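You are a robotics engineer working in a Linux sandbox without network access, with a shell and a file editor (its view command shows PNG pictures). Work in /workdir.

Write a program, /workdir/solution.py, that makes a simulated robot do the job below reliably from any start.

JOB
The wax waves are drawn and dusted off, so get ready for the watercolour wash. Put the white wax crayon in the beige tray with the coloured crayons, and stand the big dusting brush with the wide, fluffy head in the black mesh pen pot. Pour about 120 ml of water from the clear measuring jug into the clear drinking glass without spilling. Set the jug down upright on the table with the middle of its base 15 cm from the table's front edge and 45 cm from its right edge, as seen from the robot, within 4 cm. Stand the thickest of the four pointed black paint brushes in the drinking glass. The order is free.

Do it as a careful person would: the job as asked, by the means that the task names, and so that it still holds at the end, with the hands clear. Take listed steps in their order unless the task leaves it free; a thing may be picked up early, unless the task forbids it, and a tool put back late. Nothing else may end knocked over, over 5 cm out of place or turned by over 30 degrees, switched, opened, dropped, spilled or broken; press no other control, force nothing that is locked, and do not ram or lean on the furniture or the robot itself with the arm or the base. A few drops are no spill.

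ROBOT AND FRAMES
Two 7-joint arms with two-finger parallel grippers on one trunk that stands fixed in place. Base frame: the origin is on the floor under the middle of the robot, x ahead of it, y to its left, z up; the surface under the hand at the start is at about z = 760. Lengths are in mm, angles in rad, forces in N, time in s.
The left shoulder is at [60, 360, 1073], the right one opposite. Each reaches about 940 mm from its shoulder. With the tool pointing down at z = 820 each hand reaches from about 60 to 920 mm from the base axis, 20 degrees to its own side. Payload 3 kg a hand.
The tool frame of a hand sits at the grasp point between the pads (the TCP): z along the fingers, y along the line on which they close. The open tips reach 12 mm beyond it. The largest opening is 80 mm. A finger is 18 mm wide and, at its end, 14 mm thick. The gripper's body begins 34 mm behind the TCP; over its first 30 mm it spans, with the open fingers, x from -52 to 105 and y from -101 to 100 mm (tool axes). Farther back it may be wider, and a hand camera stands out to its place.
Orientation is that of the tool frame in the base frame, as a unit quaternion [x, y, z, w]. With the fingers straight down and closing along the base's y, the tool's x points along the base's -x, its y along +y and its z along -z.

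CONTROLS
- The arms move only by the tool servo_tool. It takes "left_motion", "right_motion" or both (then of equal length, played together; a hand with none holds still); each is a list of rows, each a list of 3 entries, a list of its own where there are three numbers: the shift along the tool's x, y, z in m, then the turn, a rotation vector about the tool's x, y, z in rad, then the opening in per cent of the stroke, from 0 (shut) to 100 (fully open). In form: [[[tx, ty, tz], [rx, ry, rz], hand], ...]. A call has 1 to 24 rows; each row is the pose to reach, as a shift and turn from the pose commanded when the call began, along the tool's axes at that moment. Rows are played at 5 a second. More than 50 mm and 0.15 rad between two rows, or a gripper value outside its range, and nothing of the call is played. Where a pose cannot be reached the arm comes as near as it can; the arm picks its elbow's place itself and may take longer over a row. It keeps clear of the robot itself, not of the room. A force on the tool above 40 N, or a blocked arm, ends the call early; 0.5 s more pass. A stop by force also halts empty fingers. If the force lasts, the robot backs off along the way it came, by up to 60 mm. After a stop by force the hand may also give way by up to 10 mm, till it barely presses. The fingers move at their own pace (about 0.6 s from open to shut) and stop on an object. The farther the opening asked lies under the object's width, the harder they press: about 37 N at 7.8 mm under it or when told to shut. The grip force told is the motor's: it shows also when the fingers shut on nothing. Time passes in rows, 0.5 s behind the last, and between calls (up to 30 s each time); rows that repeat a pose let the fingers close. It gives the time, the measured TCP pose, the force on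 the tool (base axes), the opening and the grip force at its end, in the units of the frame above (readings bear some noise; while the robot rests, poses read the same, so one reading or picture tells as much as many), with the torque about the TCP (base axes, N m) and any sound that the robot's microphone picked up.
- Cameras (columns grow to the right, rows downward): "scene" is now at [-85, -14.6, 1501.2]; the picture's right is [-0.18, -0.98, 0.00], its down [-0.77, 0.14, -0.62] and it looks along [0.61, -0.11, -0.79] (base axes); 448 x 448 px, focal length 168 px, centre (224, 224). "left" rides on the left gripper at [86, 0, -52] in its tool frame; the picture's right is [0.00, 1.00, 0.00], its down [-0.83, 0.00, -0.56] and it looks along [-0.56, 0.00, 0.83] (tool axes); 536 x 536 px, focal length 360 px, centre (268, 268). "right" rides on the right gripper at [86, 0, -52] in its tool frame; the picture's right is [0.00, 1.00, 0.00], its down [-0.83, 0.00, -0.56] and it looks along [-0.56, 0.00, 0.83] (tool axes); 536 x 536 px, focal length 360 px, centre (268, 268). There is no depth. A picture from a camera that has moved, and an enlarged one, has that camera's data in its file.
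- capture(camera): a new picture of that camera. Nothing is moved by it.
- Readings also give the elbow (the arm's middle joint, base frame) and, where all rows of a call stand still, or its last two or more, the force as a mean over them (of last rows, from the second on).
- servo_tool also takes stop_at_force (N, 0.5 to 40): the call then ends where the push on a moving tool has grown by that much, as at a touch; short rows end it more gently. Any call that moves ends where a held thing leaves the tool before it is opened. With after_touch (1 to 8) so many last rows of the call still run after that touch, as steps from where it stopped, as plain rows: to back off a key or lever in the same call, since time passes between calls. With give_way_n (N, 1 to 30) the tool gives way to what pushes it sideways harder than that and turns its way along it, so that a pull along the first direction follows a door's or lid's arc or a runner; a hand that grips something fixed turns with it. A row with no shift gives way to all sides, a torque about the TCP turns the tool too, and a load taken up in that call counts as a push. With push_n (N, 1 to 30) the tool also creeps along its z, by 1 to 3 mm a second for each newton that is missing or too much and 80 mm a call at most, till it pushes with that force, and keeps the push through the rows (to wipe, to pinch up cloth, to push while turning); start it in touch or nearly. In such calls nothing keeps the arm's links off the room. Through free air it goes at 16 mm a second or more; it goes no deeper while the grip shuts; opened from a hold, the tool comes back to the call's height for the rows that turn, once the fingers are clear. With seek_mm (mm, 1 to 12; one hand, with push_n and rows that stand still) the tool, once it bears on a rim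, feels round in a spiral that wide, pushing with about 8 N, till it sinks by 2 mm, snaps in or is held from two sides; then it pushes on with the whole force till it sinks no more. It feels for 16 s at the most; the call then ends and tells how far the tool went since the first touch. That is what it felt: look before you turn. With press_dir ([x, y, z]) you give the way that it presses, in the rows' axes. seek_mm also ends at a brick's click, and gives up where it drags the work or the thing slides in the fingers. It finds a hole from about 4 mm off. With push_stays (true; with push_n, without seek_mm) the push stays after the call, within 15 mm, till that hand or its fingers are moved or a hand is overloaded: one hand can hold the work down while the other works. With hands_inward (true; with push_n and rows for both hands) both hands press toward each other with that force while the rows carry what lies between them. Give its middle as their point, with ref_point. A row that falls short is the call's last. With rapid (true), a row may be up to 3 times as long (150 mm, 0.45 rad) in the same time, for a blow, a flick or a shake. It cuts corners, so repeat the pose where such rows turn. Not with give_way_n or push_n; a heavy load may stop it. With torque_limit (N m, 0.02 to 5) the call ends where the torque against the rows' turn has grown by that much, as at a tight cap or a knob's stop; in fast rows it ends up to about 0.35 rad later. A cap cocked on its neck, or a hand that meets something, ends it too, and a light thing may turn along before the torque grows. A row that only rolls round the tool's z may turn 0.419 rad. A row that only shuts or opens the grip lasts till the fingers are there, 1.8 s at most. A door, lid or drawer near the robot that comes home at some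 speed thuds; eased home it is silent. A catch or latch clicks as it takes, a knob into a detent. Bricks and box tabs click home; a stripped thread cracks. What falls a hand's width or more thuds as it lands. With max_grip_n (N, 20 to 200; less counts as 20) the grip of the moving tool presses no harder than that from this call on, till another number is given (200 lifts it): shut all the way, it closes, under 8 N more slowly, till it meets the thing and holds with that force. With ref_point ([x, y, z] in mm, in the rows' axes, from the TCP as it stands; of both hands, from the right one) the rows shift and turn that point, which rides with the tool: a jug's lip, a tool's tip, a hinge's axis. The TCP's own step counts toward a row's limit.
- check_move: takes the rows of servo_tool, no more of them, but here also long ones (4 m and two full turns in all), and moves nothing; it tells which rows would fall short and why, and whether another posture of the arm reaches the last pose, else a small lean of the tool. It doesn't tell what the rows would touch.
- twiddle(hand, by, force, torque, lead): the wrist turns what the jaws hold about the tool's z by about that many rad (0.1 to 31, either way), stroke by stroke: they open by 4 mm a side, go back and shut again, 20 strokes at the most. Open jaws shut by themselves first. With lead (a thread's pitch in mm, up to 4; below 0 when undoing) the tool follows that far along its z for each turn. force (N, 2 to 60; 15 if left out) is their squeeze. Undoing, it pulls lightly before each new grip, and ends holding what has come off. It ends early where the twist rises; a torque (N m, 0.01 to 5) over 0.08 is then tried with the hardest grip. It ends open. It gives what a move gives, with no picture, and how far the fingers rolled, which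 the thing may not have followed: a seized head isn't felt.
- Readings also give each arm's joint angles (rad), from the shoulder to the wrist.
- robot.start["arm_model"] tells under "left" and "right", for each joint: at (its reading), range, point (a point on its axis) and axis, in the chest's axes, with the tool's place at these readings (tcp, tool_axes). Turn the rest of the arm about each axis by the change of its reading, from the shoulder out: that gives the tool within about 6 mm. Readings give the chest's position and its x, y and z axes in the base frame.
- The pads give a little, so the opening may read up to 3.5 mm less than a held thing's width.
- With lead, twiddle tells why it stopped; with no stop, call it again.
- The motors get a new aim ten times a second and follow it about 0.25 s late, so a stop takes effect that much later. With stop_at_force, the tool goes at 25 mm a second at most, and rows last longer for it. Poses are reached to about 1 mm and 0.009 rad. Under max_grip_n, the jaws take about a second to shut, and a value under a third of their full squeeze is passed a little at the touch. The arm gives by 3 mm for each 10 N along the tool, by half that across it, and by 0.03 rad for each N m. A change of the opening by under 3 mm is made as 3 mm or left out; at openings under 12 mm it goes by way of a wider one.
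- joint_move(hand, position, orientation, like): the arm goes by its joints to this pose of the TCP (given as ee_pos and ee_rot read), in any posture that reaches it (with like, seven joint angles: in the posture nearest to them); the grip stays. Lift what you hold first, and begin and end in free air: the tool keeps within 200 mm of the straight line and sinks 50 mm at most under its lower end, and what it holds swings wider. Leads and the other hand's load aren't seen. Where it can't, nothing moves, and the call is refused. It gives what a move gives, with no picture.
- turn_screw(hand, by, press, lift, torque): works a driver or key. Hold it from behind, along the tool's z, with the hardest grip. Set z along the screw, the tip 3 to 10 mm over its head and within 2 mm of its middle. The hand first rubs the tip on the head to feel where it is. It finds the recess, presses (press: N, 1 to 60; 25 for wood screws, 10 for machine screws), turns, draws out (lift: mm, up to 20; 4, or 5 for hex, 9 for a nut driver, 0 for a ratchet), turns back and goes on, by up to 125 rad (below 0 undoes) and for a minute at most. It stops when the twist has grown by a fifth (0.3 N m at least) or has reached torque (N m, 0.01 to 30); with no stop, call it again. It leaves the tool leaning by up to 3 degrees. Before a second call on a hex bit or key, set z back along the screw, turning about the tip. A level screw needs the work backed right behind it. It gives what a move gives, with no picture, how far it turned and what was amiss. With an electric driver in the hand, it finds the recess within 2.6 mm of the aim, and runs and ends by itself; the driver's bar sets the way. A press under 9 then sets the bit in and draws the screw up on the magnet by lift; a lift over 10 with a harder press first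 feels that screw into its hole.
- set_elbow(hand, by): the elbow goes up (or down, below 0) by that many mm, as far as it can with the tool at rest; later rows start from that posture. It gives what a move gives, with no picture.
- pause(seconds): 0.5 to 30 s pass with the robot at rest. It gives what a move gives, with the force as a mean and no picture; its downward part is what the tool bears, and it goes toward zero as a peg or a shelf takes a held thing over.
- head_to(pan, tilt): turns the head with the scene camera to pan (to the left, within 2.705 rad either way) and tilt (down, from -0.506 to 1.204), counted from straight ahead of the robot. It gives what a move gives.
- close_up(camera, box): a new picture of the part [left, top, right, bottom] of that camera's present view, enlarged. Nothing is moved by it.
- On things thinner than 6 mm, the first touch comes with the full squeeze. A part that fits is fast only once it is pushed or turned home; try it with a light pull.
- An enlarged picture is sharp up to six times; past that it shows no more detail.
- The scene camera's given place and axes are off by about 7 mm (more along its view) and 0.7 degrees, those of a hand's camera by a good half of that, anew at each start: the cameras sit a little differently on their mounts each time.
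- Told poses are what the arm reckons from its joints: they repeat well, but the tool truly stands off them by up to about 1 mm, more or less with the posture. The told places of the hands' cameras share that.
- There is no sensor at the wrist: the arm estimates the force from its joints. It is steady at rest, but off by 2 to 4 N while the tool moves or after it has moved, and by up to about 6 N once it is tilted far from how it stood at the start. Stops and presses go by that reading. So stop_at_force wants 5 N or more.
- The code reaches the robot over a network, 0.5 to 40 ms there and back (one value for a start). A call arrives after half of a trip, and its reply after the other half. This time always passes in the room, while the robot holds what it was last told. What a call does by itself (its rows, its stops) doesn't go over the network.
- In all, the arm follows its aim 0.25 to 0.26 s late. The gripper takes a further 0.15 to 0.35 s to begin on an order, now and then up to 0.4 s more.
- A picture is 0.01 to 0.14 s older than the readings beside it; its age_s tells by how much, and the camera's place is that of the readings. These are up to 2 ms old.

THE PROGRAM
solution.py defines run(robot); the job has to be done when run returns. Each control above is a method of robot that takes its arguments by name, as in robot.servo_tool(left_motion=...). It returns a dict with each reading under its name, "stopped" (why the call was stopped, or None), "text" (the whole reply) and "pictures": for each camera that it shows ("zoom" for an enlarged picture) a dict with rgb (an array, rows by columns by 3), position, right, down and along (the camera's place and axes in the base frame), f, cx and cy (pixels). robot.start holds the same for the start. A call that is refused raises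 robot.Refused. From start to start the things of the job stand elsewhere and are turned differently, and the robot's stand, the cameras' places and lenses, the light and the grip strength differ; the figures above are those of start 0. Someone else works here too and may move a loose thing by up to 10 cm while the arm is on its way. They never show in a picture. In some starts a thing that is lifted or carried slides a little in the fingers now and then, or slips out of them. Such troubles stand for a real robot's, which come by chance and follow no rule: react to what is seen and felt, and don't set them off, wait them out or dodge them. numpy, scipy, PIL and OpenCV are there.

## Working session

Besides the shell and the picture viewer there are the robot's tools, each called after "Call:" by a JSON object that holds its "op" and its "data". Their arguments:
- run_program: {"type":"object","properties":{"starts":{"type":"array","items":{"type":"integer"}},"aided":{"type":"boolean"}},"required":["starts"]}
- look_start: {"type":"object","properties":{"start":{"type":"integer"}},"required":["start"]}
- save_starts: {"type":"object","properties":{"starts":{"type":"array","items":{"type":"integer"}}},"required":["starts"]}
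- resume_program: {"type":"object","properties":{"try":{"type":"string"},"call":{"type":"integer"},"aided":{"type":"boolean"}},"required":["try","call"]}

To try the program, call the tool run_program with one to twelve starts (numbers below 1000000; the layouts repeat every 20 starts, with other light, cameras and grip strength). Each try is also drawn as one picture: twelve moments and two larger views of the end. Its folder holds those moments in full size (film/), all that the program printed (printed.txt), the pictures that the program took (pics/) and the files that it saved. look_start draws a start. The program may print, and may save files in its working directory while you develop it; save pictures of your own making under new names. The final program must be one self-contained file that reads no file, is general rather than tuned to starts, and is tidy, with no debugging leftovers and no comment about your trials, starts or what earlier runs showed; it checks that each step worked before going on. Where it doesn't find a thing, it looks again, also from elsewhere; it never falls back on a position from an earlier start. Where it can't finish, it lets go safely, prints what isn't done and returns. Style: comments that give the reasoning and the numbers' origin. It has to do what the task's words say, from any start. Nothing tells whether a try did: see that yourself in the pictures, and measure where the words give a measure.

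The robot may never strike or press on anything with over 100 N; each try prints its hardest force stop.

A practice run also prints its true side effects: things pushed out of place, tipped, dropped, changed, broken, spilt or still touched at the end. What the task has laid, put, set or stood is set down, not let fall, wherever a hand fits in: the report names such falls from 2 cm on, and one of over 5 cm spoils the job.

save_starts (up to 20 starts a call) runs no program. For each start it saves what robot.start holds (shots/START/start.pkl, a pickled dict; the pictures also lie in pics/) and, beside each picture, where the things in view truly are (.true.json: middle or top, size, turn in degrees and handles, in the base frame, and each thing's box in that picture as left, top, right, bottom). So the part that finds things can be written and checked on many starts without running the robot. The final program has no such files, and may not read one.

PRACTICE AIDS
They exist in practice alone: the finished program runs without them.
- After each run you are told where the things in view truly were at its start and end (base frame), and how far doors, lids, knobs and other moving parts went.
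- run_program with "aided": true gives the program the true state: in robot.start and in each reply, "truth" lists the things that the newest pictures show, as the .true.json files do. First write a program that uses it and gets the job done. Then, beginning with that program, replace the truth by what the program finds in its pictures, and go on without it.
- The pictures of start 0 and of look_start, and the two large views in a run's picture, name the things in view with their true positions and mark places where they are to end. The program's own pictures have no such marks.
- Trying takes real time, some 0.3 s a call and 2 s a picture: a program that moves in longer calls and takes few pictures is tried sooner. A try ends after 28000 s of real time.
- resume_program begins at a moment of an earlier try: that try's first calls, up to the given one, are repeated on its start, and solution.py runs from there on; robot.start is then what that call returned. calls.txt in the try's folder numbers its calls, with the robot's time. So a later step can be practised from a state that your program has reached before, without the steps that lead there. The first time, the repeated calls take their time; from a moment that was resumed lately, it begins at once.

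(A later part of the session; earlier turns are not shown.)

```bash
cd /workdir; cat src/h_jobs.py
```

```text
# ------------------------------------------------------------------ carrying a thing somewhere

class Job:
    """What all four jobs share: pick a thing up, line it up under the other hand's camera, set it down.

    A job gives grasps() as (tool pose, the thing's pose in the tool, width, cost), and
    deliveries(hand, held) as costs and paths, each a few tool poses that begin in free air.
    """
    approach_opening = 50.0  # leaves a good 10 mm each side of a stick, even askew
    release_margin = 24.0    # how much wider than the thing the fingers open to let go
    slide_axis = X           # along which, in its own frame, the thing may slide in the fingers
    feel_under = 0.0         # how far under the grasp to feel for the surface

    def __init__(self, bench, thing, home):
        self.bench, self.thing, self.home = bench, thing, home
        self.hands = (bench.left, bench.right)

    def path_costs(self, hand, held, paths, but=()):
        """The arm has to reach along the paths, and hand and load have to fit there."""
        bench = self.bench
        return (bench.reach_cost(hand, paths)
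                + bench.room_cost(paths, hand_balls(self.approach_opening), (self.thing, *but))
                + bench.room_cost(paths, balls_at(held, self.thing.balls), (self.thing, self.home))
                + np.where(lowest(balls_at(paths, PALM_BALLS)).min(1) < 22, np.inf, 0))

    # ---- picking up

    def approach(self, deliveries):
        """Hover over the best grasp from which the thing can be delivered; the hand and the grasp's index."""
        bench = self.bench
        tools, helds, _, costs = map(np.array, zip(*self.grasps()))
        paths = np.stack([raised(tools, HOVER), raised(tools, HOVER / 2), tools], 1)
        squared_up = gap(balls_at(tools @ helds, self.thing.balls), bench.obstacles([self.thing]))
        costs = (costs + bench.room_cost(paths, hand_balls(self.approach_opening), self.harmless())
                 + np.where(lowest(balls_at(tools, PALM_BALLS)) < 22, np.inf, 0)  # clears flat clutter
                 + np.where(squared_up < min(5, squared_up[0] - 1), np.inf, 0))
        for hand in self.hands:
            bench.park(hand.other)
            here, total, onward = costs + bench.reach_cost(hand, paths[:, ::2]), np.full(len(costs), np.inf), {}
            for index in np.argsort(here):
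                key = helds[index].round(2).tobytes()
                if np.isinf(here[index]) or here[index] > total.min() + 1.5:
                    break
                if key not in onward:
                    onward[key] = deliveries(hand, helds[index])[0].min()
                total[index] = here[index] + onward[key]
            hand.set_opening(80)
            index = bench.go_to_best(hand, total, paths)
            if index is not None:
                return hand, index
        return None, None

    def harmless(self):
        """What the fingers may come up against while they pick the thing up."""
        return [self.thing]

    def look_before_grasp(self, hand):
        """See whether the thing, or a tall one by it, has been moved; returns those that are not to be seen."""
        bench, tip = self.bench, place(hand.pose())
        tall = [thing for thing in (bench.glass, bench.pot, bench.jug)
                if thing in bench.known() and np.linalg.norm((place(thing.pose) - tip)[:2]) < 250]
        own, views = hand.look(), []
        if tall and bench.aim(hand.other, np.mean([place(thing.pose) for thing in tall], 0) + 60 * Z, (420, 500),
                              (50, 35, 65), in_sight=[place(thing.pose) + 90 * Z for thing in tall]):
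            views = [hand.other.look()]
        missing = [thing for thing in tall if views and not bench.spot(thing, views + [own] * (thing is self.thing))]
        return missing + [self.thing] * (self.thing not in tall and not bench.spot(self.thing, [own]))

    def pick_up(self, deliveries):
        """Returns the hand that holds the thing, or None if no grasp suits these deliveries."""
        sought = []
        for _ in range(6):
            hand, index = self.approach(deliveries)
            if hand is None:
                return None
            before = {thing: thing.pose for thing in self.bench.known()}
            missing = [thing for thing in self.look_before_grasp(hand) if thing not in sought]
            for thing in missing:
                self.bench.find(thing)
                sought.append(thing)
            if not missing and all(thing.shift(pose, thing.pose) < 8 for thing, pose in before.items()):
                self.take(hand, *self.grasps()[index][:3])
                return hand
        raise Trouble(f"the {self.thing.name} is not where it was seen")

    def take(self, hand, tool, held, width):
        hand.set_opening(self.approach_opening)
        hand.move(raised(tool, HOVER))
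        short = hand.feel_toward(raised(tool, 8))
        if short > 2:
            hand.move(raised(tool, HOVER))
            raise Trouble(f"the hand met something on its way down to the {self.thing.name}")
        if hand.feel_toward(raised(tool, -self.feel_under), 1.5):
            hand.move(raised(hand.pose(), 1.0))  # the tips touched down; they must not drag as they shut
        hand.set_opening(0)
        if not 0.75 * width - 3.5 < hand.opening() < width + 4:  # the pads give by up to 3.5 mm
            hand.set_opening(self.approach_opening)
            raise Trouble(f"the fingers did not get the {self.thing.name}")
        hand.load, hand.held, hand.width = self.thing, held, hand.opening()
        hand.move(raised(hand.pose(), 45), 8.0)

    # ---- lining up and setting down

    def measure_hold(self, hand, view, widely=True):
        """Fit how the load sits in the fingers; mostly it turns about the line on which they close."""
        tool, parts = hand.pose(), self.thing.parts
        turns, slides = (np.arange(-30, 31), np.arange(-24, 25, 3)) if widely else (np.arange(-12, 13, 2), (-6, 0, 6))
        options = np.array(list(itertools.product(turns, slides)))
        poses = np.array([tool @ turn(a * DEG * Y) @ hand.held @ frame(self.slide_axis * s) for a, s in options])
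        merit = score(parts, [view], poses, 2.5) * (1 - 0.003 * np.abs(options).sum(1))
        pose, match = fit(parts, [view], poses[merit.argmax()], (2, 1, 2), np.array(self.wobble) * DEG, tool)
        if match < 0.85 * self.thing.least_score:  # the fingers hide part of it
            return False
        hand.held = inverse(tool) @ pose
        return True

    def watch(self, hand, path, shun):
        """Aim the other hand's camera from the side at where the load goes; the point and reach to enlarge."""
        middle = place(path[0] @ hand.held) + 30 * Z
        target = np.append(place(path[-1] @ hand.held)[:2], (middle[2] + TABLE) / 2)
        side = azimuth(path[0][:3, 1])
        aimed = self.bench.aim(hand.other, target, (430, 520, 620), self.watch_elevations,
                               lambda bearing: 3 * np.sin(bearing - side) ** 4 + shun(bearing),
                               [place(path[0] @ hand.held) - 30 * Z], path)
        return (target, 210) if aimed else None

    def line_up(self, hand, deliveries, watch, home):
        """Hover at the start of a delivery, and correct till the load and its home are seen to match it.

        Returns the delivery's index, its path, and what the other hand's camera is to enlarge.
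        """
        bench, window, poor_bearings = self.bench, None, []
        for _ in range(7):
            costs, paths = deliveries(hand, hand.held)
            index = bench.go_to_best(hand, costs + [0.3 * apart(hand.pose(), path[0])[1] for path in paths], paths)
            if index is None:
                bench.park(hand.other)
                window = None
                continue
            window = window or watch(hand, paths[index], lambda bearing: sum(
                4 * ramp(np.cos(bearing - poor), 0.7, 1) for poor in poor_bearings))
            if window is None:
                continue
            view, held, home_pose = hand.other.look(*window), hand.held, home and home.pose
            home_seen, hold_seen = home is None or bench.spot(home, [view]), self.measure_hold(hand, view)
            if not home_seen and poor_bearings:
                hand.move(raised(hand.pose(), 100))
                bench.look_for(home, hand.other)
            if not home_seen or not (hold_seen or poor_bearings):
                poor_bearings.append(azimuth(place(view.told) - window[0]))
                window = None
                continue
            home_shift = home.shift(home_pose, home.pose) if home else 0.0
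            if home_shift < 8 and self.thing.shift(held, hand.held) < 12:
                path = deliveries(hand, hand.held)[1][index]
                hand.move(path[0], 10.0)
                return index, path, window
            window = window if home_shift < 25 else None
        raise Trouble(f"the {self.thing.name} could not be lined up")

    def set_down(self, hand, path):
        """Feel down along the path till the load bears on something, let go and draw the fingers back."""
        for pose in (*path[1:-1], raised(path[-1], 10)):
            if hand.feel_toward(pose) > 5:
                hand.move(raised(hand.pose(), 15), 5.0)
                hand.move(path[0], 10.0)
                raise Trouble(f"the {self.thing.name} met something on its way down")
        hand.feel_toward(raised(path[-1], -self.overtravel), 1.5)
        self.thing.pose, hand.load = hand.pose() @ hand.held, None
        hand.set_opening(min(80, hand.width + self.release_margin))
        hand.move(hand.pose() @ frame(-55 * Z), 12.0)

    def free_places(self, hand, held):
        """Deliveries to bare parts of the table's front, the farther from other things the better."""
        bench, thing = self.bench, self.thing
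        now = hand.pose() @ held if hand.load else thing.pose
        front = place(bench.corner)[0]
        poses = np.array([thing.resting(front + depth, now[1, 3] + aside, azimuth(now[:3, 0]) + yaw * DEG)
                          for depth in (70, 130, 190, 250) for aside in range(-300, 301, 60) for yaw in (0, -45, 45)])
        paths = np.stack([raised(poses, TRAVEL_HEIGHT), poses], 1) @ inverse(held)
        footprints = carried(poses, thing.balls[::1 + len(thing.balls) // 40, :3])
        bare = np.array([bench.bare_share(points) for points in footprints])
        return (self.path_costs(hand, held, paths) + bench.room_cost(poses[:, None], thing.balls, [thing], 130)
                + np.where((bare < 0.7) | (footprints[..., 0].min(1) < front + 15), np.inf, 10 * (1 - bare))
                + np.linalg.norm(place(poses) - place(now), axis=1) / 300), paths

    def put_aside(self, hand):
        costs, paths = self.free_places(hand, hand.held)
        index = self.bench.go_to_best(hand, costs, paths)
        if index is None:
            raise Trouble(f"there is no free place for the {self.thing.name}")
        self.set_down(hand, paths[index])

    def holder(self):
        """The hand that has the thing; it is picked up if need be, by way of a freer place if hemmed in."""
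        hand = next((hand for hand in self.hands if hand.load is self.thing), None) or self.pick_up(self.deliveries)
        if hand is None:
            hand = self.pick_up(self.free_places)
            if hand is not None:
                self.put_aside(hand)
                hand = self.pick_up(self.deliveries)
        if hand is None:
            self.bench.find(self.thing)
            raise Trouble(f"no hand can get at the {self.thing.name}")
        return hand


class StickJob(Job):
    wobble = (0.7, 2, 0.7)  # degrees by which the load may sit otherwise, about the tool's axes
    overtravel = 2.0
    stations = ()           # places to grip along the stick, the best first
    best_pitch = 0.0

    def grasps(self):
        """Pinches with the hand pitched along the stick; one set askew turns the stick as it shuts."""
        pose, found = self.thing.pose, []
        yaw = azimuth(pose[:3, 0])
        for station, pitch, flip in itertools.product(self.stations, (0, -15, 15, -25, 25, -35, 35, -45, 45), (0, np.pi)):
            point, tilt = carried(pose, X[None] * station)[0], pitch * DEG
            tips_clear = TABLE + self.surface + 1.2 + 12 * np.cos(tilt) + 9 * abs(np.sin(tilt))
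            square = (frame(point) @ turn(yaw * Z) @ turn(tilt * Y) @ turn(flip * Z) @ DOWN
                      @ frame(-Z * max(2, tips_clear - point[2]) / np.cos(tilt)))
            cost = abs(station - self.stations[0]) / 20 + abs(pitch - self.best_pitch) / 25
            found += [(frame(point) @ turn(skew * DEG * Z) @ frame(-point) @ square, inverse(square) @ pose,
                       2 * self.thing.radius(station), cost + abs(skew) / 15) for skew in self.skews]
        return found


class CrayonJob(StickJob):
    title = "put the white crayon in the tray"
    stations, skews = (-2, -14, 10, -26, 22), (0, -20, 20, -40, 40)
    surface, feel_under = 4.0, 6.0  # it lies on a mat with paper, or lower on the bare table
    release_margin = 12.0           # the fingers open inside the tray
    watch_elevations = (35, 50)

    def harmless(self):
        return [self.thing, self.home]

    def deliveries(self, hand, held):
        """Across the tray's empty half (83 x 97 mm), slantwise so that the 88 mm crayon has room."""
        slants = [sign * slant for slant in (52, 128, 35, 145, 68, 112) for sign in (1, -1)]
        poses = np.array([self.home.pose @ frame([29, 0, 6.2]) @ turn(slant * DEG * Z) for slant in slants])
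        paths = np.stack([raised(poses, HOVER), raised(poses, 30), poses], 1) @ inverse(held)
        return self.path_costs(hand, held, paths, [self.home]) + np.repeat([0, 1, 1], 4), paths

    def run(self):
        hand = self.holder()
        _, path, window = self.line_up(hand, self.deliveries, self.watch, self.home)
        self.set_down(hand, path)
        hand.set_opening(80)
        hand.move(raised(hand.pose(), 70))
        views, around = [hand.look()], place(self.thing.pose)[:2]
        self.bench.spot(self.home, views + [hand.other.look(*window)])
        pose, match = search(self.thing, views, around - 60, around + 60, [])
        if match < 0.85 * self.thing.least_score:  # the tray's walls count against the match
            raise Trouble("the crayon is not to be seen in the tray")
        self.thing.pose = pose
        ends = carried(inverse(self.home.pose) @ pose, np.outer([-42, 42], X))
        if (np.abs(ends[:, :2]) > [73, 50]).any():
            raise Trouble("the crayon does not lie inside the tray")


class BrushJob(StickJob):
    """Stand a brush in a cup, leaning away from the hand, so that it tips only a little onto the rim."""
    skews, surface = (0, -15, 15), 0.0
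    watch_elevations = (30, 42)
    lean = 22 * DEG

    def __init__(self, bench, thing, home, foot, stations):
        super().__init__(bench, thing, home)
        self.title = f"stand the {thing.name} in the {home.name}"
        self.foot, self.stations = foot, stations
        self.best_pitch = -25 * np.sign(foot)  # then the hand points down at 43 degrees over the cup

    def standing(self, bearing, lean, offset, height):
        """The brush leaning toward a bearing, its foot that far along the bearing from the cup's middle."""
        return (frame(place(self.home.pose) + heading(bearing) * offset + Z * height) @ turn(bearing * Z)
                @ turn((lean - np.pi / 2) * Y) @ turn(np.pi * (self.foot > 0) * Z) @ frame(-self.foot * X))

    def deliveries(self, hand, held):
        (floor, _), (rim, _) = self.home.profile
        seat = 16 - (rim - floor) * np.tan(self.lean)  # leaves over 10 mm both at the foot and at the rim
        poses = np.array([[self.standing(bearing, self.lean, offset, height)
                           for offset, height in ((0, rim + 35), (0, rim - 8), (seat, floor))] for bearing in BEARINGS])
        paths = poses @ inverse(held)
        costs = self.path_costs(hand, held, paths)
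        for later in {self.bench.brush, self.bench.glass} & set(self.bench.known([self.thing, self.home])):
            way = place(later.pose) - place(self.home.pose)  # do not lean over where a hand has yet to work
            costs += 5 * ramp(np.cos(BEARINGS - azimuth(way)), -0.5, 1) * ramp(np.linalg.norm(way), 420, 200)
        return costs, paths

    def seen_standing(self, views):
        """Whether the brush leans in the cup, foot on its floor and shaft on its rim."""
        (floor, _), (rim, radius) = self.home.profile
        poses = np.array([self.standing(bearing * DEG, lean * DEG, radius - 8 - (rim - floor) * np.tan(lean * DEG), floor)
                          for bearing in range(0, 360, 3) for lean in range(18, 41, 2)])
        guesses = poses[np.argsort(-score(self.thing.parts, views, poses, 3.0))[:12:3]]
        pose, match = max((fit(self.thing.parts, views, guess, (3, 3, 3), (0, 2 * DEG, 2 * DEG), guess)
                           for guess in guesses), key=lambda found: found[1])
        if match < 0.8 * self.thing.least_score:  # the cup veils its lower half
            return False
        self.thing.pose = pose
        return True

    def run(self):
        bench = self.bench
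        if self.thing.height() < 100 or any(hand.load for hand in self.hands):
            hand = self.holder()
            _, path, window = self.line_up(hand, self.deliveries, self.watch, self.home)
            self.set_down(hand, path)
            hand.move(raised(hand.pose(), 110))
            if self.seen_standing([hand.other.look(*window)]):
                return
        bench.park(bench.right)
        target = place(self.home.pose) + 100 * Z
        if bench.aim(bench.left, target, (380, 450), (55, 70)) and self.seen_standing([bench.left.look(target, 180)]):
            return
        bench.find(self.thing)
        raise Trouble(f"the {self.thing.name} did not stay in the {self.home.name}")


class JugJob(Job):
    """Pour, watching the level in the glass, and set the jug down at its place."""
    title = "pour the water and set the jug down at its place"
    approach_opening, release_margin, slide_axis = 80.0, 40.0, Z
    wobble, overtravel = (2, 2, 2), 6.0
    watch_elevations = (30, 42)
    wanted = 120.0                     # ml
    goal = np.array([150.0, 450.0, 0])  # from the table's front right corner
    dry_tilt = 35.0                    # degrees; the jug would have to be two thirds full to run at this tilt
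    flow = 19.0                        # ml for each further degree, from the jug's shape

    def __init__(self, bench):
        super().__init__(bench, bench.jug, bench.glass)
        self.hands = (bench.right, bench.left)
        self.poured = 0.0

    def grasps(self):
        """One finger inside the wall, one outside the handle: the jug cannot nod in this grip as it tilts."""
        grips = [frame([79, 0, 116]) @ turn(side * np.pi / 2 * Z) @ DOWN for side in (1, -1)]
        return [(self.thing.pose @ grip, inverse(grip), 48.0, 0.0) for grip in grips]

    def enough(self):
        return self.poured > self.wanted - 8

    def deliveries(self, hand, held):
        return self.places(hand, held) if self.enough() else self.pours(hand, held)

    def tilted(self, bearing, tilt):
        """The jug with its handle toward a bearing, tilted by so many degrees over the glass.

        The lip is 5 mm past the middle, since a dribble runs back under the spout, and as
        low as leaves 12 mm between the jug's wall and the glass's rim.
        """
        lip = place(self.home.pose) - 5 * heading(bearing) + Z * (92 + max(16, 45 / np.tan((tilt + 3) * DEG)))
        return frame(lip) @ turn(bearing * Z) @ turn(-tilt * DEG * Y) @ frame(-JUG_LIP)

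    def pours(self, hand, held):
        poses = np.array([[raised(self.tilted(bearing, self.dry_tilt), 70),
                           *(self.tilted(bearing, tilt) for tilt in (self.dry_tilt, 50, 65, 78))]
                          for bearing in BEARINGS])
        paths = poses @ inverse(held)
        toward_watcher = azimuth(hand.other.arm.points[0] + 350 * X - place(self.home.pose))
        return self.path_costs(hand, held, paths) + 2 * ramp(np.cos(BEARINGS - toward_watcher), 0, 1), paths

    def places(self, hand, held):
        """At the goal, with the handle any way; up to half the tolerance off it if something is too near."""
        offsets = np.vstack([np.zeros(3), 20 * heading(BEARINGS[::4])])
        spots = carried(self.bench.corner, self.goal + offsets)
        poses = np.array([self.thing.resting(*spot[:2], yaw) for spot in spots for yaw in BEARINGS[::2]])
        paths = np.stack([raised(poses, 100), poses], 1) @ inverse(held)
        return (self.path_costs(hand, held, paths) + self.bench.room_cost(poses[:, None], self.thing.balls, [self.thing])
                + np.repeat(np.linalg.norm(offsets, axis=1) / 6, len(BEARINGS[::2]))), paths

    def watch_glass(self, hand, path, shun):
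        """From low down and beside the jug, with the bare dark table behind the glass to show the water."""
        base, handle = place(self.home.pose), azimuth((path[0] @ hand.held)[:3, 0])
        backdrop = np.array([[-x, y, 0] for x in range(60, 200, 20) for y in (-30, 0, 30)])

        def dislike(bearing):
            from_handle = abs(nearest_turn(bearing - handle)) / DEG
            return (np.interp(from_handle, [45, 70, 100, 135, 180], [12, 1, 0, 0, 3]) + shun(bearing)
                    + 5 * (1 - self.bench.bare_share(carried(frame(base) @ turn(bearing * Z), backdrop))))

        aimed = self.bench.aim(hand.other, base + 110 * Z, (380, 320, 450), (22, 30), dislike, [base + 20 * Z], path)
        return (base + 150 * Z, 220) if aimed else None

    def tilt(self, hand, bearing, start, end, wait=0):
        """Turn the jug about its lip, 10 degrees a second at most, then hold it for some rows."""
        poses = [self.tilted(bearing, tilt) @ inverse(hand.held)
                 for tilt in np.linspace(start, end, 3 + int(abs(end - start) / 2))[1:]]
        hand.follow(straight(hand.pose(), poses[0], 10.0, 0.04) + poses[1:] + poses[-1:] * wait)

    def calm_level(self, hand, rough):
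        """Still water draws a fine line round the glass; find it near the rough level."""
        glass = self.home
        view = hand.other.look(place(glass.pose) + 46 * Z, 70)
        levels = rough + np.arange(-4, 4, 0.25)
        marks = [part_score(ring(glass.radius(level), level), [view], glass.pose[None], 0.4)[0] for level in levels]
        return levels[np.argmax(marks)] if max(marks) > 0.3 else rough

    def pour(self, hand):
        """Tilt on in ever smaller steps; after each, read the level and how the jug sits in the fingers."""
        glass = self.home
        index, path, _ = self.line_up(hand, self.pours, self.watch_glass, glass)
        bearing, window = BEARINGS[index], (place(glass.pose) + 120 * Z, 150)
        tilt, before = self.dry_tilt, None
        try:
            while not self.enough():
                step = 5.0 if tilt < 48 else np.clip(0.7 * (self.wanted - self.poured) / self.flow, 0.5, 2.0)
                if tilt + step > 82:
                    raise Trouble("the jug is empty")
                self.tilt(hand, bearing, tilt, tilt + step, 0 if tilt < 48 else 6)
                view = hand.other.look(*window)
                self.measure_hold(hand, view, widely=False)
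                tilt = np.arccos((hand.pose() @ hand.held)[2, 2]) / DEG
                pose, match = settle(glass, [view], glass.pose)
                if match < 0.75 * glass.least_score or glass.shift(pose, glass.pose) > 8:
                    raise Trouble("the glass is no longer under the jug")
                level = None if before is None else water_level(glass, before, view)
                if level is None:
                    before = view if before is None or tilt < 52 else before
                    continue
                self.poured = max(0.0, volume_at(glass, level - 2))  # ripples and blur add 2 mm
                if self.poured > self.wanted - 5:  # some ml are still on their way
                    self.tilt(hand, bearing, tilt, tilt - 6, 18)
                    level = water_level(glass, before, hand.other.look(*window)) or glass.profile[0][0]
                    self.poured = max(0.0, volume_at(glass, self.calm_level(hand, level - 1)))
                    if not self.enough():
                        self.tilt(hand, bearing, tilt - 6, tilt)
        finally:
            if hand.load is not None:
                self.tilt(hand, bearing, np.arccos((hand.pose() @ hand.held)[2, 2]) / DEG, self.dry_tilt, 5)
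                hand.move(raised(hand.pose(), 70), 15.0)
        print(f"The glass holds about {self.poured:.0f} ml.")

    def run(self):
        bench = self.bench
        hand = self.holder()
        if not self.enough():
            self.pour(hand)
            bench.park(hand.other)
        _, path, window = self.line_up(hand, self.places, self.watch, None)
        self.set_down(hand, path)
        hand.move(raised(hand.pose(), 80))
        if not bench.spot(self.thing, [hand.other.look(*window)]):
            bench.find(self.thing)
        stands = place(inverse(bench.corner) @ self.thing.pose)
        if np.linalg.norm(stands - self.goal) > 30:
            raise Trouble("the jug stands off its place")
        print(f"The jug stands {stands[0]:.0f} mm from the front edge and {stands[1]:.0f} mm from the right one.")


# ------------------------------------------------------------------ the whole job

def look_round(bench):
    """Find the table's corner and whatever has not been seen yet, looking again for what is missing."""
    for _ in range(3):
        missing = [thing for thing in bench.things if thing.pose is None]
        if bench.corner is not None and not missing:
            return
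        bench.survey()
        for thing in [thing for thing in missing if not bench.search_table(thing)]:
            hand = bench.left if place(thing.pose)[1] > -20 else bench.right
            bench.park(hand.other)
            if not bench.look_for(thing, hand):
                thing.pose = None


def attempt(robot, step, tries):
    """Run a step till it works; tells whether it did."""
    for _ in range(tries):
        try:
            step()
            return True
        except (Trouble, robot.Refused) as trouble:
            print(f"Trouble: {trouble}.")
    return False


def run(robot):
    bench = Bench(robot)
    attempt(robot, lambda: look_round(bench), 2)
    # The dry things go first, so that little is carried past the full glass.
    jobs = [CrayonJob(bench, bench.crayon, bench.tray),
            BrushJob(bench, bench.duster, bench.pot, foot=-99, stations=(38, 48, 14)),  # handle down
            JugJob(bench),
            BrushJob(bench, bench.brush, bench.glass, foot=113, stations=(-20, -5, -35, -50, -65))]  # bristles down
    undone = []
    for job in jobs:
        all_seen = all(pose is not None for pose in (bench.corner, job.thing.pose, job.home.pose))
        if not (all_seen and attempt(robot, job.run, 6)):
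            undone.append(job.title)
            for hand in job.hands:
                if hand.load is not None:
                    attempt(robot, lambda: job.put_aside(hand), 3)
    for hand in (bench.left, bench.right):
        attempt(robot, lambda: bench.park(hand), 2)
    print("Not done: " + "; ".join(undone) + "." if undone else "All done.")
```

```bash
cd /workdir; cat runs/011_start40/log.txt | cut -c1-220; ls runs/011_start40 | head -20
```

```text
[42|26] survey 7 (319.9,-648.7,760.0 y-0 t0)
[44|26] table tray True (466.7,218.1,760.0 y151 t0) [0.96 0.95 0.94]
[46|26] table pen pot True (589.3,387.1,760.0 y0 t0) [0.95 0.52 0.44]
[48|26] table jug True (463.0,-286.1,760.0 y-88 t0) [0.54 0.36 0.34]
[50|26] table glass True (434.2,63.8,760.0 y0 t0) [0.61 0.29 0.29]
[54|26] table dusting brush True (346.6,237.5,770.0 y-92 t3) [0.89 0.88 0.79]
[57|26] table thick paint brush True (632.5,80.3,766.0 y81 t0) [0.87 0.85 0.84]
[60|26] table white crayon True (783.3,152.2,767.0 y97 t0) [0.92 0.85 0.77]
[87|54] best left 10 (0.7, 0) 42 (783.8,146.5,858.4 y97 t15) [ 0.2  1.   0.2  1.  -0.4  1.3 -1. ]
[89|54] spot white crayon [7] True (785.4,151.4,767.0 y94 t0) same 0.98 other 0.82
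[105|66] felt left 4.9 (786.1,146.3,778.0 y94 t15) [0.5, 2.0, 1.9]
[117|71] took white crayon left (785.8,146.1,779.1 y94 t15) at [-5.  0. 12.] width 7.2 35.2
[129|78] best left 1 (0.4, 0) 11 (442.1,226.9,858.5 y99 t15) [ 0.1  0.1  0.2  2.6 -0.4  0.6 -0.7]
[138|83] best right 28 (7.2, 0) 43 (221.2,105.6,1048.0 y-150 t21) [ 0.5 -0.4  0.8  2.5  0.   0.6  0.7]
[140|83] spot tray [8] True (468.5,219.0,760.0 y151 t0) same 0.91 other 0.73
[141|83] hold white crayon 8 False 0.51 [0. 0. 0.] [-0. -0.  0.] (441.3,232.1,846.6 y99 t0)
[144|85] best left 1 (0.4, 0) 11 (443.9,227.6,858.9 y99 t15) [ 0.1  0.1  0.2  2.6 -0.4  0.6 -0.7]
[146|85] cannot right (622.2,53.8,1046.7 y-45 t21)
[147|85] cannot right (622.2,53.8,1046.7 y-45 t21)
[149|85] cannot right (622.2,53.8,1046.7 y-45 t21)
[163|91] best right 42 (8.0, 0) 43 (622.0,54.3,1047.8 y-45 t21) [ 0.3  0.6  0.3  1.4  0.2  1.3 -1.8]
[164|91] spot tray [9] True (468.1,224.2,760.0 y150 t0) same 0.89 other 0.45
[165|91] hold white crayon 9 False 0.55 [0. 0. 0.] [-0. -0.  0.] (443.0,232.8,846.7 y99 t0)
[201|108] spot tray [10, 11] True (468.8,220.7,760.0 y151 t0) same 0.86 other 0.42
[217|118] best left 81 (4.2, 0) 8 (344.3,187.3,856.5 y88 t25) [ 0.3 -0.   0.4  2.7 -0.5  0.8 -0.5]
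[224|121] best right 48 (0.2, 0) 74 (344.2,-91.2,1099.0 y-120 t6) [ 0.4 -0.6  0.3  2.6  0.2  1.1 -0.5]
[225|121] spot glass [13] True (436.1,65.0,760.0 y0 t0) same 0.67 other 0.31
[226|121] spot dusting brush [12] True (346.2,237.5,770.0 y-92 t3) same 0.82 other 0.45
[250|135] took dusting brush left (344.2,188.0,775.9 y88 t25) at [50. -0.  3.] width 13.3 35.0
[274|144] best left 12 (2.1, 0) 13 (536.5,386.4,1032.5 y-0 t40) [ 0.   0.3 -0.1  1.8 -0.   1.8 -3.2]
[283|147] best right 32 (1.1, 0) 27 (436.8,151.6,1093.1 y-120 t26) [ 0.4  0.1  0.5  2.1  0.   0.5 -0.2]
[284|147] spot pen pot [14] True (590.4,389.7,760.0 y0 t0) same 0.96 other 0.37
[284|147] hold dusting brush 14 True 0.72 [ 0.1 -0.5 -0.1] [ 2.8  0.4 -0.4] (554.1,386.2,983.6 y-179 t68)
[314|159] felt left 2.3 (557.3,389.8,904.8 y-0 t40) [0.4, -0.4, 2.0]
[325|165] standing 15 True 0.68 (571.2,388.6,848.1 y-177 t57)
[327|165] cannot left (430.0,440.0,1130.0 y180 t0)
[329|165] cannot left (430.0,440.0,1130.0 y180 t0)
[331|165] cannot left (430.0,440.0,1130.0 y180 t0)
[333|165] cannot left (430.0,440.0,1130.0 y180 t0)
[352|179] best right 0 (0.3, 0) 2 (465.5,-365.6,956.3 y2 t0) [ 0.2 -0.3 -0.3  2.7 -0.1  0.7 -3.1]
[364|185] best left 24 (0.2, 0) 38 (376.0,-131.4,1099.8 y120 t6) [ 0.4  0.   0.7  2.  -0.   1.  -0. ]
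[366|185] spot jug [17, 16] False (463.0,-286.1,760.0 y-88 t0) same 0.41 other 0.3
[380|194] best right 88 (0.1, 0) 243 (443.5,-275.8,1031.7 y-30 t29) [ 0.  -0.6  0.3  2.9 -0.4  0.5 -2. ]
[382|194] spot jug [18] True (465.9,-281.7,760.0 y-88 t0) same 0.53 other 0.28
[389|198] best right 0 (0.3, 0) 2 (469.5,-361.0,955.9 y2 t0) [ 0.2 -0.2 -0.2  2.7 -0.1  0.7 -3.1]
[399|202] best left 24 (0.2, 0) 39 (374.4,-127.3,1100.1 y120 t6) [ 0.4  0.   0.6  2.  -0.   1.  -0. ]
[401|202] spot jug [20, 19] False (465.9,-281.7,760.0 y-88 t0) same 0.42 other 0.28
[422|214] took jug right (469.1,-360.7,876.0 y2 t0) at [ 79.   0. 116.] width 48.6 32.0
[422|214] best right None None 0 (468.8,-360.6,921.5 y2 t0) [ 0.2 -0.2 -0.3  2.7 -0.1  0.6 -3.1]
[443|223] best right 19 (0.2, 0) 20 (471.2,-65.4,1043.0 y15 t34) [ 0.5  0.1  0.3  2.  -0.5  1.4 -2.4]
[460|230] best left 8 (0.4, 0) 27 (561.7,283.5,1017.0 y60 t34) [ 0.1  0.1 -0.2  2.1  0.5  1.3 -2.3]
[461|230] spot glass [21] True (433.2,65.4,760.0 y0 t0) same 0.54 other 0.26
[461|230] hold jug 21 True 0.71 [0.5 2.  1.7] [0.1 0.  2.9] (478.3,-65.9,900.7 y-77 t34)
[472|234] hold jug 22 True 0.67 [-0.4  2.1  1.3] [-0.8  1.8  3. ] (469.5,-77.0,836.8 y-74 t41)
[476|236] hold jug 23 True 0.70 [0.3 1.3 1.4] [-1.3  2.8  3.9] (470.3,-78.7,841.5 y-76 t45)
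[477|236] level 23 None None
[485|237] hold jug 24 True 0.66 [ 0.2 -0.4  1.9] [-2.3  3.5  3.8] (468.9,-83.3,848.8 y-76 t50)
[485|237] level 24 None None
[502|240] hold jug 25 True 0.66 [ 0.5 -0.5  1.5] [-2.   3.1  4.6] (472.6,-83.4,849.5 y-74 t52)
[502|240] level 25 None None
[518|242] hold jug 26 True 0.68 [ 0.5 -1.1  0.9] [-1.6  3.2  4.3] (471.4,-83.5,855.1 y-75 t54)
[518|242] level 26 None None
[532|245] hold jug 27 True 0.73 [-0.4  1.7  0.5] [2.2 2.5 1.5] (481.3,-81.5,859.5 y-74 t57)
[533|245] level 27 None None
[554|248] hold jug 28 True 0.74 [-0.3  2.8  0.9] [2.2 2.2 0.8] (477.0,-85.0,863.1 y-76 t59)
[554|248] level 28 None None
[578|250] hold jug 29 True 0.71 [-0.3  3.1  0.7] [2.8 1.9 0.7] (475.1,-84.7,866.6 y-75 t61)
[578|250] level 29 None None
[609|253] hold jug 30 True 0.69 [-0.5  3.2  1. ] [2.2 2.1 0.7] (472.4,-86.5,870.1 y-75 t63)
[609|253] level 30 22.0 28
[642|255] hold jug 31 True 0.73 [-0.4  3.1  0.7] [2.5 2.3 1.7] (474.1,-86.9,874.4 y-74 t65)
[642|255] level 31 28.5 51
[672|258] hold jug 32 True 0.74 [-0.1  2.9  0.8] [2.2 2.4 1.7] (473.0,-86.0,878.3 y-75 t67)
[672|258] level 32 38.0 85
[700|260] hold jug 33 True 0.74 [0.  2.1 1.5] [1.5 2.7 2.4] (472.3,-86.6,880.3 y-76 t68)
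[700|260] level 33 42.0 100
[729|262] hold jug 34 True 0.76 [-0.6  1.6  1.7] [1.2 2.3 2.1] (473.7,-86.5,883.8 y-76 t70)
[729|262] level 34 46.5 117
[758|268] level 35 46.0 115
[760|268] calm 45.0 45.0
[816|284] best right 9 (0.3, 0) 77 (469.7,-274.9,977.8 y2 t2) [ 0.3 -0.2 -0.1  2.6 -0.   0.8 -3. ]
[830|289] best left 12 (0.2, 0) 47 (469.5,73.6,1029.2 y90 t26) [ 0.5 -0.2  0.   2.4  0.6  0.7 -1.5]
[832|289] hold jug 37 True 0.62 [-1.2 -0.1  0.2] [-0.   2.3  0.7] (464.6,-199.3,860.4 y-89 t2)
[859|299] felt right 6.7 (470.7,-275.5,877.4 y-0 t1) [-1.3, 3.9, -2.1]
[871|304] spot jug [38] True (472.0,-201.1,760.0 y-91 t0) same 0.64 other 0.34
[874|304] cannot right (430.0,-440.0,1130.0 y180 t0)
[876|304] cannot right (430.0,-440.0,1130.0 y180 t0)
[879|304] cannot right (430.0,-440.0,1130.0 y180 t0)
[881|304] cannot right (430.0,-440.0,1130.0 y180 t0)
[898|314] best left 18 (0.0, 0) 18 (629.4,56.0,857.2 y81 t25) [ 0.6  0.7 -0.1  1.7 -0.4  1.  -0.9]
[908|318] best right 45 (0.1, 0) 41 (306.9,-60.6,1099.9 y-135 t6) [ 0.3 -0.7  0.5  2.6  0.3  1.1 -0.2]
[909|318] spot glass [40] True (432.6,63.7,760.0 y0 t0) same 0.69 other 0.36
[910|318] spot thick paint brush [39] True (631.9,84.3,766.0 y81 t0) same 0.92 other 0.63
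[938|332] took thick paint brush left (628.1,60.0,775.9 y81 t25) at [-25.   0.  10.] width 9.5 35.3
[956|338] best left 17 (0.4, 0) 13 (421.7,23.1,1018.0 y75 t43) [ 0.4 -0.1  0.2  2.5  1.1  0.9 -2. ]
[970|344] best right 44 (0.3, 0) 50 (662.5,-96.5,1095.6 y-30 t26) [ 0.2  0.6  0.2  1.2  0.2  1.7 -2.3]
[971|344] spot glass [41] True (435.2,68.8,760.0 y0 t0) same 0.64 other 0.27
[971|344] hold thick paint brush 41 True 0.88 [-0.2 -0.1  0.3] [ 1.7  0.1 -2.8] (422.8,26.0,992.3 y74 t68)
[1008|355] felt left 2.8 (427.2,40.9,903.2 y75 t43) [0.5, -0.9, 3.7]
[1026|361] standing 42 False 0.57 (428.2,43.9,877.5 y75 t68)
[1054|374] best left 10 (0.1, 0) 85 (469.7,195.6,1120.7 y75 t1) [ 0.1 -0.4  0.2  2.3  0.1  1.2 -1.5]
[1055|374] standing 43 True 0.65 (425.4,29.8,863.6 y76 t55)
[1066|378] end
calls.txt
film
film.png
log.txt
pics
printed.txt
solution.py
v000.pkl
v001.pkl
v002.pkl
v003.pkl
v004.pkl
v005.pkl
v006.pkl
v007.pkl
v008.pkl
v009.pkl
v010.pkl
v011.pkl
v012.pkl
```

```bash
cd /workdir; cat runs/011_start51/log.txt | cut -c1-200 | uniq -f1 -c | head -130; cat runs/011_start51/printed.txt | head -30
```

```text
      1 [45|26] survey 7 (369.8,-748.6,760.0 y-0 t0)
      1 [48|26] table tray True (440.1,291.5,760.0 y-91 t0) [1.05 1.04 1.04]
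      1 [49|26] table pen pot True (641.8,314.5,760.0 y0 t0) [0.82 0.57 0.48]
      1 [52|26] table jug True (564.5,-236.4,760.0 y95 t0) [0.69 0.38 0.36]
      1 [53|26] table glass True (484.0,-29.2,760.0 y0 t0) [0.64 0.31 0.3 ]
      1 [57|26] table dusting brush True (394.4,-22.7,770.0 y88 t3) [0.86 0.85 0.79]
      1 [60|26] table thick paint brush True (670.8,95.6,766.0 y-91 t0) [0.84 0.83 0.8 ]
      1 [63|26] table white crayon True (836.3,53.5,767.0 y93 t0) [0.96 0.87 0.81]
      1 [93|57] best left 87 (3.1, 0) 21 (831.4,63.0,860.9 y-68 t45) [0.2 1.  0.2 1.2 0.9 0.6 1.5]
      1 [95|57] spot white crayon [7] True (835.5,53.8,767.0 y93 t0) same 0.98 other 0.84
      1 [111|69] felt left 4.7 (830.8,63.8,778.7 y-67 t45) [-1.0, -2.0, 3.7]
      1 [123|74] took white crayon left (830.5,63.8,780.0 y-67 t45) at [11.  0. 13.] width 7.8 20.4
      1 [141|84] best left 2 (0.5, 0) 11 (448.3,269.5,858.1 y-143 t45) [-0.2  0.3  0.2  2.3  0.4  1.2  0.4]
      1 [152|89] best right 38 (1.6, 0) 46 (505.2,18.4,1047.4 y-75 t21) [ 0.7  0.1 -0.1  2.1  0.4  0.9 -1.5]
      1 [154|89] spot tray [8] True (442.1,292.6,760.0 y-92 t0) same 0.85 other 0.54
      1 [154|89] hold white crayon 8 False 0.62 [0. 0. 0.] [-0. -0.  0.] (439.6,263.0,845.2 y37 t0)
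      1 [159|91] best left 2 (0.3, 0) 10 (450.4,270.4,859.2 y-144 t45) [-0.2  0.3  0.2  2.3  0.4  1.2  0.4]
      1 [167|94] best right 32 (2.9, 0) 46 (314.7,44.3,1047.5 y-120 t21) [ 0.8 -0.3  0.2  2.6  0.2  0.5 -0.2]
      1 [169|94] spot tray [9] True (438.8,292.3,760.0 y-91 t0) same 0.91 other 0.63
      1 [169|94] hold white crayon 9 False 0.68 [0. 0. 0.] [-0. -0.  0.] (441.6,263.6,846.3 y36 t0)
      1 [207|111] spot tray [10, 11] True (435.4,291.2,760.0 y-90 t0) same 0.95 other 0.56
      1 [223|121] best left 51 (0.9, 0) 5 (395.8,18.7,857.7 y-92 t45) [0.2 0.2 0.5 2.5 1.7 0.5 0.6]
      1 [229|125] best right 42 (0.1, 0) 83 (328.9,-118.8,1099.2 y-150 t6) [ 0.5 -0.7  0.2  2.6  0.1  1.1  0.1]
      1 [231|125] spot glass [13] True (481.8,-30.6,760.0 y0 t0) same 0.57 other 0.27
      1 [232|125] spot dusting brush [12] True (393.4,-23.2,770.0 y88 t3) same 0.86 other 0.51
      1 [259|139] took dusting brush left (395.1,18.8,776.0 y-92 t45) at [42. -0.  4.] width 14.2 19.8
      1 [281|147] best left 4 (0.4, 0) 21 (667.2,357.0,1025.0 y-120 t20) [-0.1  0.2  0.2  2.  -0.5  0.8  1.4]
      1 [294|152] best right 38 (5.0, 0) 28 (720.2,64.5,1093.5 y-75 t25) [ 0.4  0.8  0.1  0.9  0.4  1.4 -1.4]
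      1 [295|152] spot pen pot [14] True (642.9,316.4,760.0 y0 t0) same 0.97 other 0.39
      1 [295|152] hold dusting brush 14 False 0.61 [0. 0. 0.] [-0. -0. -0.] (661.0,346.3,984.6 y60 t68)
      1 [299|153] best left 4 (0.0, 0) 21 (668.5,359.6,1025.0 y-120 t20) [-0.1  0.2  0.2  2.  -0.5  0.8  1.4]
      1 [311|158] best right 124 (7.3, 0) 28 (272.3,110.4,1187.4 y-150 t26) [ 0.8 -0.4  0.4  2.3 -0.2  0.9  0.7]
      1 [312|158] spot pen pot [15] True (643.4,315.3,760.0 y0 t0) same 0.95 other 0.42
      1 [313|158] hold dusting brush 15 False 0.60 [0. 0. 0.] [-0. -0. -0.] (662.0,348.7,984.5 y60 t68)
      1 [349|175] standing 16 True 0.85 (654.4,335.5,847.0 y63 t56)
      1 [368|187] best right 1 (0.0, 0) 2 (557.8,-157.7,956.2 y4 t0) [ 0.8  0.1 -0.4  2.2  0.1  0.8 -2.9]
      1 [378|193] best left 24 (3.1, 0) 42 (433.6,21.2,1099.7 y120 t6) [ 0.5 -0.2  0.2  2.2  0.1  1.  -0.4]
      1 [380|193] spot glass [18] True (482.6,-27.6,760.0 y0 t0) same 0.57 other 0.39
      1 [380|193] spot jug [18, 17] True (564.8,-234.8,760.0 y95 t0) same 0.69 other 0.39
      1 [404|205] took jug right (557.9,-156.1,876.0 y5 t0) at [ 79.  -0. 116.] width 48.5 19.1
      1 [404|205] best right None None 0 (557.6,-155.7,921.2 y5 t0) [ 0.8  0.2 -0.4  2.3  0.1  0.7 -2.9]
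      1 [435|219] best right 22 (0.7, 0) 13 (600.7,-95.6,1042.0 y-120 t34) [ 1.2  0.1 -0.7  2.1 -0.7  0.7 -0. ]
      1 [447|224] best left 12 (0.2, 0) 39 (482.8,224.2,1017.9 y90 t34) [ 0.7 -0.3 -0.5  2.6  0.6  0.8 -1.8]
      1 [448|224] spot glass [19] True (481.7,-29.2,760.0 y0 t0) same 0.57 other 0.23
      1 [448|224] hold jug 19 True 0.73 [ 0.8 -0.9  0.6] [-0.7 -0.2  1.4] (604.2,-94.9,901.0 y-31 t35)
      1 [460|229] hold jug 20 True 0.68 [ 0.5 -1.3  0.6] [-1.2 -1.2  1.9] (606.5,-100.6,836.3 y-30 t40)
      1 [465|230] hold jug 21 True 0.67 [ 0.4 -1.4  0.1] [-0.8 -1.4  2.8] (610.5,-103.9,839.6 y-29 t44)
      1 [465|230] level 21 None None
      1 [476|232] hold jug 22 True 0.67 [ 0.9 -1.   0.9] [-0.2 -1.5  1.1] (612.9,-105.5,848.9 y-31 t50)
      1 [476|232] level 22 None None
      1 [490|234] hold jug 23 True 0.61 [ 1.  -1.   1.3] [ 0.3 -1.4  1.2] (614.2,-105.9,851.0 y-31 t52)
      1 [490|234] level 23 None None
      1 [505|237] hold jug 24 True 0.67 [ 0.5 -1.1 -0.4] [-1.1 -1.7  2.6] (616.0,-107.2,853.4 y-27 t54)
      1 [505|237] level 24 None None
      1 [521|239] hold jug 25 True 0.65 [ 0.3 -1.3 -0.9] [-1.4 -1.7  3.4] (616.6,-107.3,855.8 y-29 t55)
      1 [521|239] level 25 None None
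      1 [539|242] hold jug 26 True 0.61 [ 0.4 -1.1 -0.4] [-1.1 -1.9  2.3] (616.5,-107.1,861.2 y-31 t58)
      1 [539|242] level 26 None None
      1 [555|244] hold jug 27 True 0.64 [ 0.2 -1.2 -0.5] [-1.4 -1.6  2.8] (617.5,-106.4,863.3 y-30 t59)
      1 [555|244] level 27 None None
      1 [580|247] hold jug 28 True 0.61 [ 0.1 -1.6 -0.5] [-1.6 -1.3  3. ] (617.5,-106.2,866.4 y-30 t61)
      1 [580|247] level 28 13.0 -3
      1 [614|250] hold jug 29 True 0.61 [ 0.8 -1.  -1.7] [-2.2 -1.1  2.8] (617.2,-110.9,871.5 y-27 t64)
      1 [614|250] level 29 22.0 28
      1 [649|252] hold jug 30 True 0.57 [ 0.9 -1.5 -2.5] [-3.7 -1.1  2.7] (618.6,-106.1,875.9 y-29 t66)
      1 [649|252] level 30 31.0 60
      1 [680|255] hold jug 31 True 0.62 [ 0.5 -2.  -3.7] [-6.1 -1.5  3.5] (617.6,-106.4,880.0 y-27 t67)
      1 [680|255] level 31 40.0 93
      1 [709|257] hold jug 32 True 0.61 [ 0.3 -1.9 -4.3] [-5.9 -1.7  3.9] (617.5,-108.2,882.1 y-29 t68)
      1 [709|257] level 32 44.5 109
      1 [738|260] hold jug 33 True 0.61 [ 0.5 -1.9 -4. ] [-6.3 -1.4  3.1] (616.5,-106.7,883.2 y-30 t69)
      1 [738|260] level 33 46.5 117
      1 [770|265] level 34 46.5 117
      1 [773|265] calm 45.5 45.5
      1 [821|281] best right 11 (0.2, 0) 77 (583.8,-342.9,979.0 y-124 t2) [ 1.1  0.1 -1.   2.2  0.1  0.9 -1. ]
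      1 [836|286] best left 20 (0.4, 0) 40 (283.5,-162.4,1032.3 y150 t26) [-0.  -0.1  1.2  2.3 -0.4  0.5  1. ]
      1 [838|286] hold jug 36 True 0.65 [ 1.  -0.3 -3.9] [-5.6 -1.2  1. ] (517.7,-302.8,861.8 y-30 t2)
      1 [864|296] felt right 6.3 (584.7,-342.6,877.3 y-124 t1) [-1.9, -0.6, -1.5]
      1 [877|301] spot jug [37] True (518.5,-298.6,760.0 y-35 t0) same 0.68 other 0.33
      1 [901|314] best left 18 (0.0, 0) 18 (671.1,120.2,855.9 y-91 t25) [-0.2  0.7  0.6  1.9  0.2  0.6  1.6]
      1 [910|318] best right 48 (1.8, 0) 46 (474.8,-12.4,1097.9 y-120 t6) [ 0.3 -0.1  0.4  2.1  0.1  1.  -0.4]
      1 [912|318] spot glass [39] True (483.0,-26.8,760.0 y0 t0) same 0.52 other 0.21
      1 [912|318] spot pen pot [39] True (643.2,316.1,760.0 y0 t0) same 0.65 other 0.57
      1 [913|318] spot thick paint brush [38] True (669.1,97.5,766.0 y-90 t0) same 0.89 other 0.6
      1 [942|332] took thick paint brush left (668.9,122.1,775.9 y-90 t25) at [-25.   0.  10.] width 10.1 20.3
      1 [942|332] best left None None 0 (668.6,121.7,820.4 y-90 t25) [-0.2  0.7  0.5  1.9  0.2  0.5  1.6]
      4 [956|336] cannot left (453.0,3.2,1018.3 y-45 t43)
      4 [965|336] cannot left (446.2,-5.6,1018.3 y-30 t43)
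      4 [974|336] cannot left (442.0,-15.9,1018.3 y-15 t43)
      4 [984|336] cannot left (440.6,-26.8,1018.3 y-0 t43)
      4 [993|336] cannot left (442.0,-37.8,1018.3 y15 t43)
      4 [1002|336] cannot left (446.2,-48.0,1018.3 y30 t43)
      4 [1011|336] cannot left (453.0,-56.8,1018.3 y45 t43)
      4 [1020|336] cannot left (461.8,-63.5,1018.3 y60 t43)
      1 [1026|336] best left None None 13 (668.9,121.7,820.8 y-90 t25) [-0.2  0.7  0.5  1.9  0.2  0.5  1.6]
      4 [1029|336] cannot left (453.0,3.2,1018.3 y-45 t43)
      4 [1039|336] cannot left (446.2,-5.6,1018.3 y-30 t43)
      4 [1049|336] cannot left (442.0,-15.9,1018.3 y-15 t43)
      4 [1058|336] cannot left (440.6,-26.8,1018.3 y-0 t43)
      4 [1067|336] cannot left (442.0,-37.8,1018.3 y15 t43)
      4 [1076|336] cannot left (446.2,-48.0,1018.3 y30 t43)
      4 [1085|336] cannot left (453.0,-56.8,1018.3 y45 t43)
      4 [1093|336] cannot left (461.8,-63.5,1018.3 y60 t43)
      1 [1099|336] best left None None 13 (668.9,121.7,820.8 y-90 t25) [-0.2  0.7  0.5  1.9  0.2  0.5  1.6]
      4 [1102|336] cannot left (453.0,3.2,1018.3 y-45 t43)
      4 [1112|336] cannot left (446.2,-5.6,1018.3 y-30 t43)
      4 [1121|336] cannot left (442.0,-15.9,1018.3 y-15 t43)
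      4 [1131|336] cannot left (440.6,-26.8,1018.3 y-0 t43)
      4 [1139|336] cannot left (442.0,-37.8,1018.3 y15 t43)
      4 [1148|336] cannot left (446.2,-48.0,1018.3 y30 t43)
      4 [1157|336] cannot left (453.0,-56.8,1018.3 y45 t43)
      4 [1166|336] cannot left (461.8,-63.5,1018.3 y60 t43)
      1 [1172|336] best left None None 13 (668.9,121.7,820.8 y-90 t25) [-0.2  0.7  0.5  1.9  0.2  0.5  1.6]
      4 [1174|336] cannot left (453.0,3.2,1018.3 y-45 t43)
      4 [1184|336] cannot left (446.2,-5.6,1018.3 y-30 t43)
      4 [1192|336] cannot left (442.0,-15.9,1018.3 y-15 t43)
      4 [1201|336] cannot left (440.6,-26.8,1018.3 y-0 t43)
      4 [1209|336] cannot left (442.0,-37.8,1018.3 y15 t43)
      4 [1217|336] cannot left (446.2,-48.0,1018.3 y30 t43)
      4 [1224|336] cannot left (453.0,-56.8,1018.3 y45 t43)
      4 [1231|336] cannot left (461.8,-63.5,1018.3 y60 t43)
      1 [1235|336] best left None None 13 (668.9,121.7,820.8 y-90 t25) [-0.2  0.7  0.5  1.9  0.2  0.5  1.6]
      4 [1237|336] cannot left (453.0,3.2,1018.3 y-45 t43)
      4 [1246|336] cannot left (446.2,-5.6,1018.3 y-30 t43)
      4 [1255|336] cannot left (442.0,-15.9,1018.3 y-15 t43)
      4 [1262|336] cannot left (440.6,-26.8,1018.3 y-0 t43)
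      4 [1270|336] cannot left (442.0,-37.8,1018.3 y15 t43)
      4 [1277|336] cannot left (446.2,-48.0,1018.3 y30 t43)
      4 [1285|336] cannot left (453.0,-56.8,1018.3 y45 t43)
      4 [1293|336] cannot left (461.8,-63.5,1018.3 y60 t43)
The glass holds about 121 ml.
The jug stands 148 mm from the front edge and 450 mm from the right one.
Trouble: the thick paint brush could not be lined up.
Trouble: the thick paint brush could not be lined up.
Trouble: the thick paint brush could not be lined up.
Trouble: the thick paint brush could not be lined up.
Trouble: the thick paint brush could not be lined up.
Trouble: the thick paint brush could not be lined up.
Not done: stand the thick paint brush in the glass.
real 3768
```

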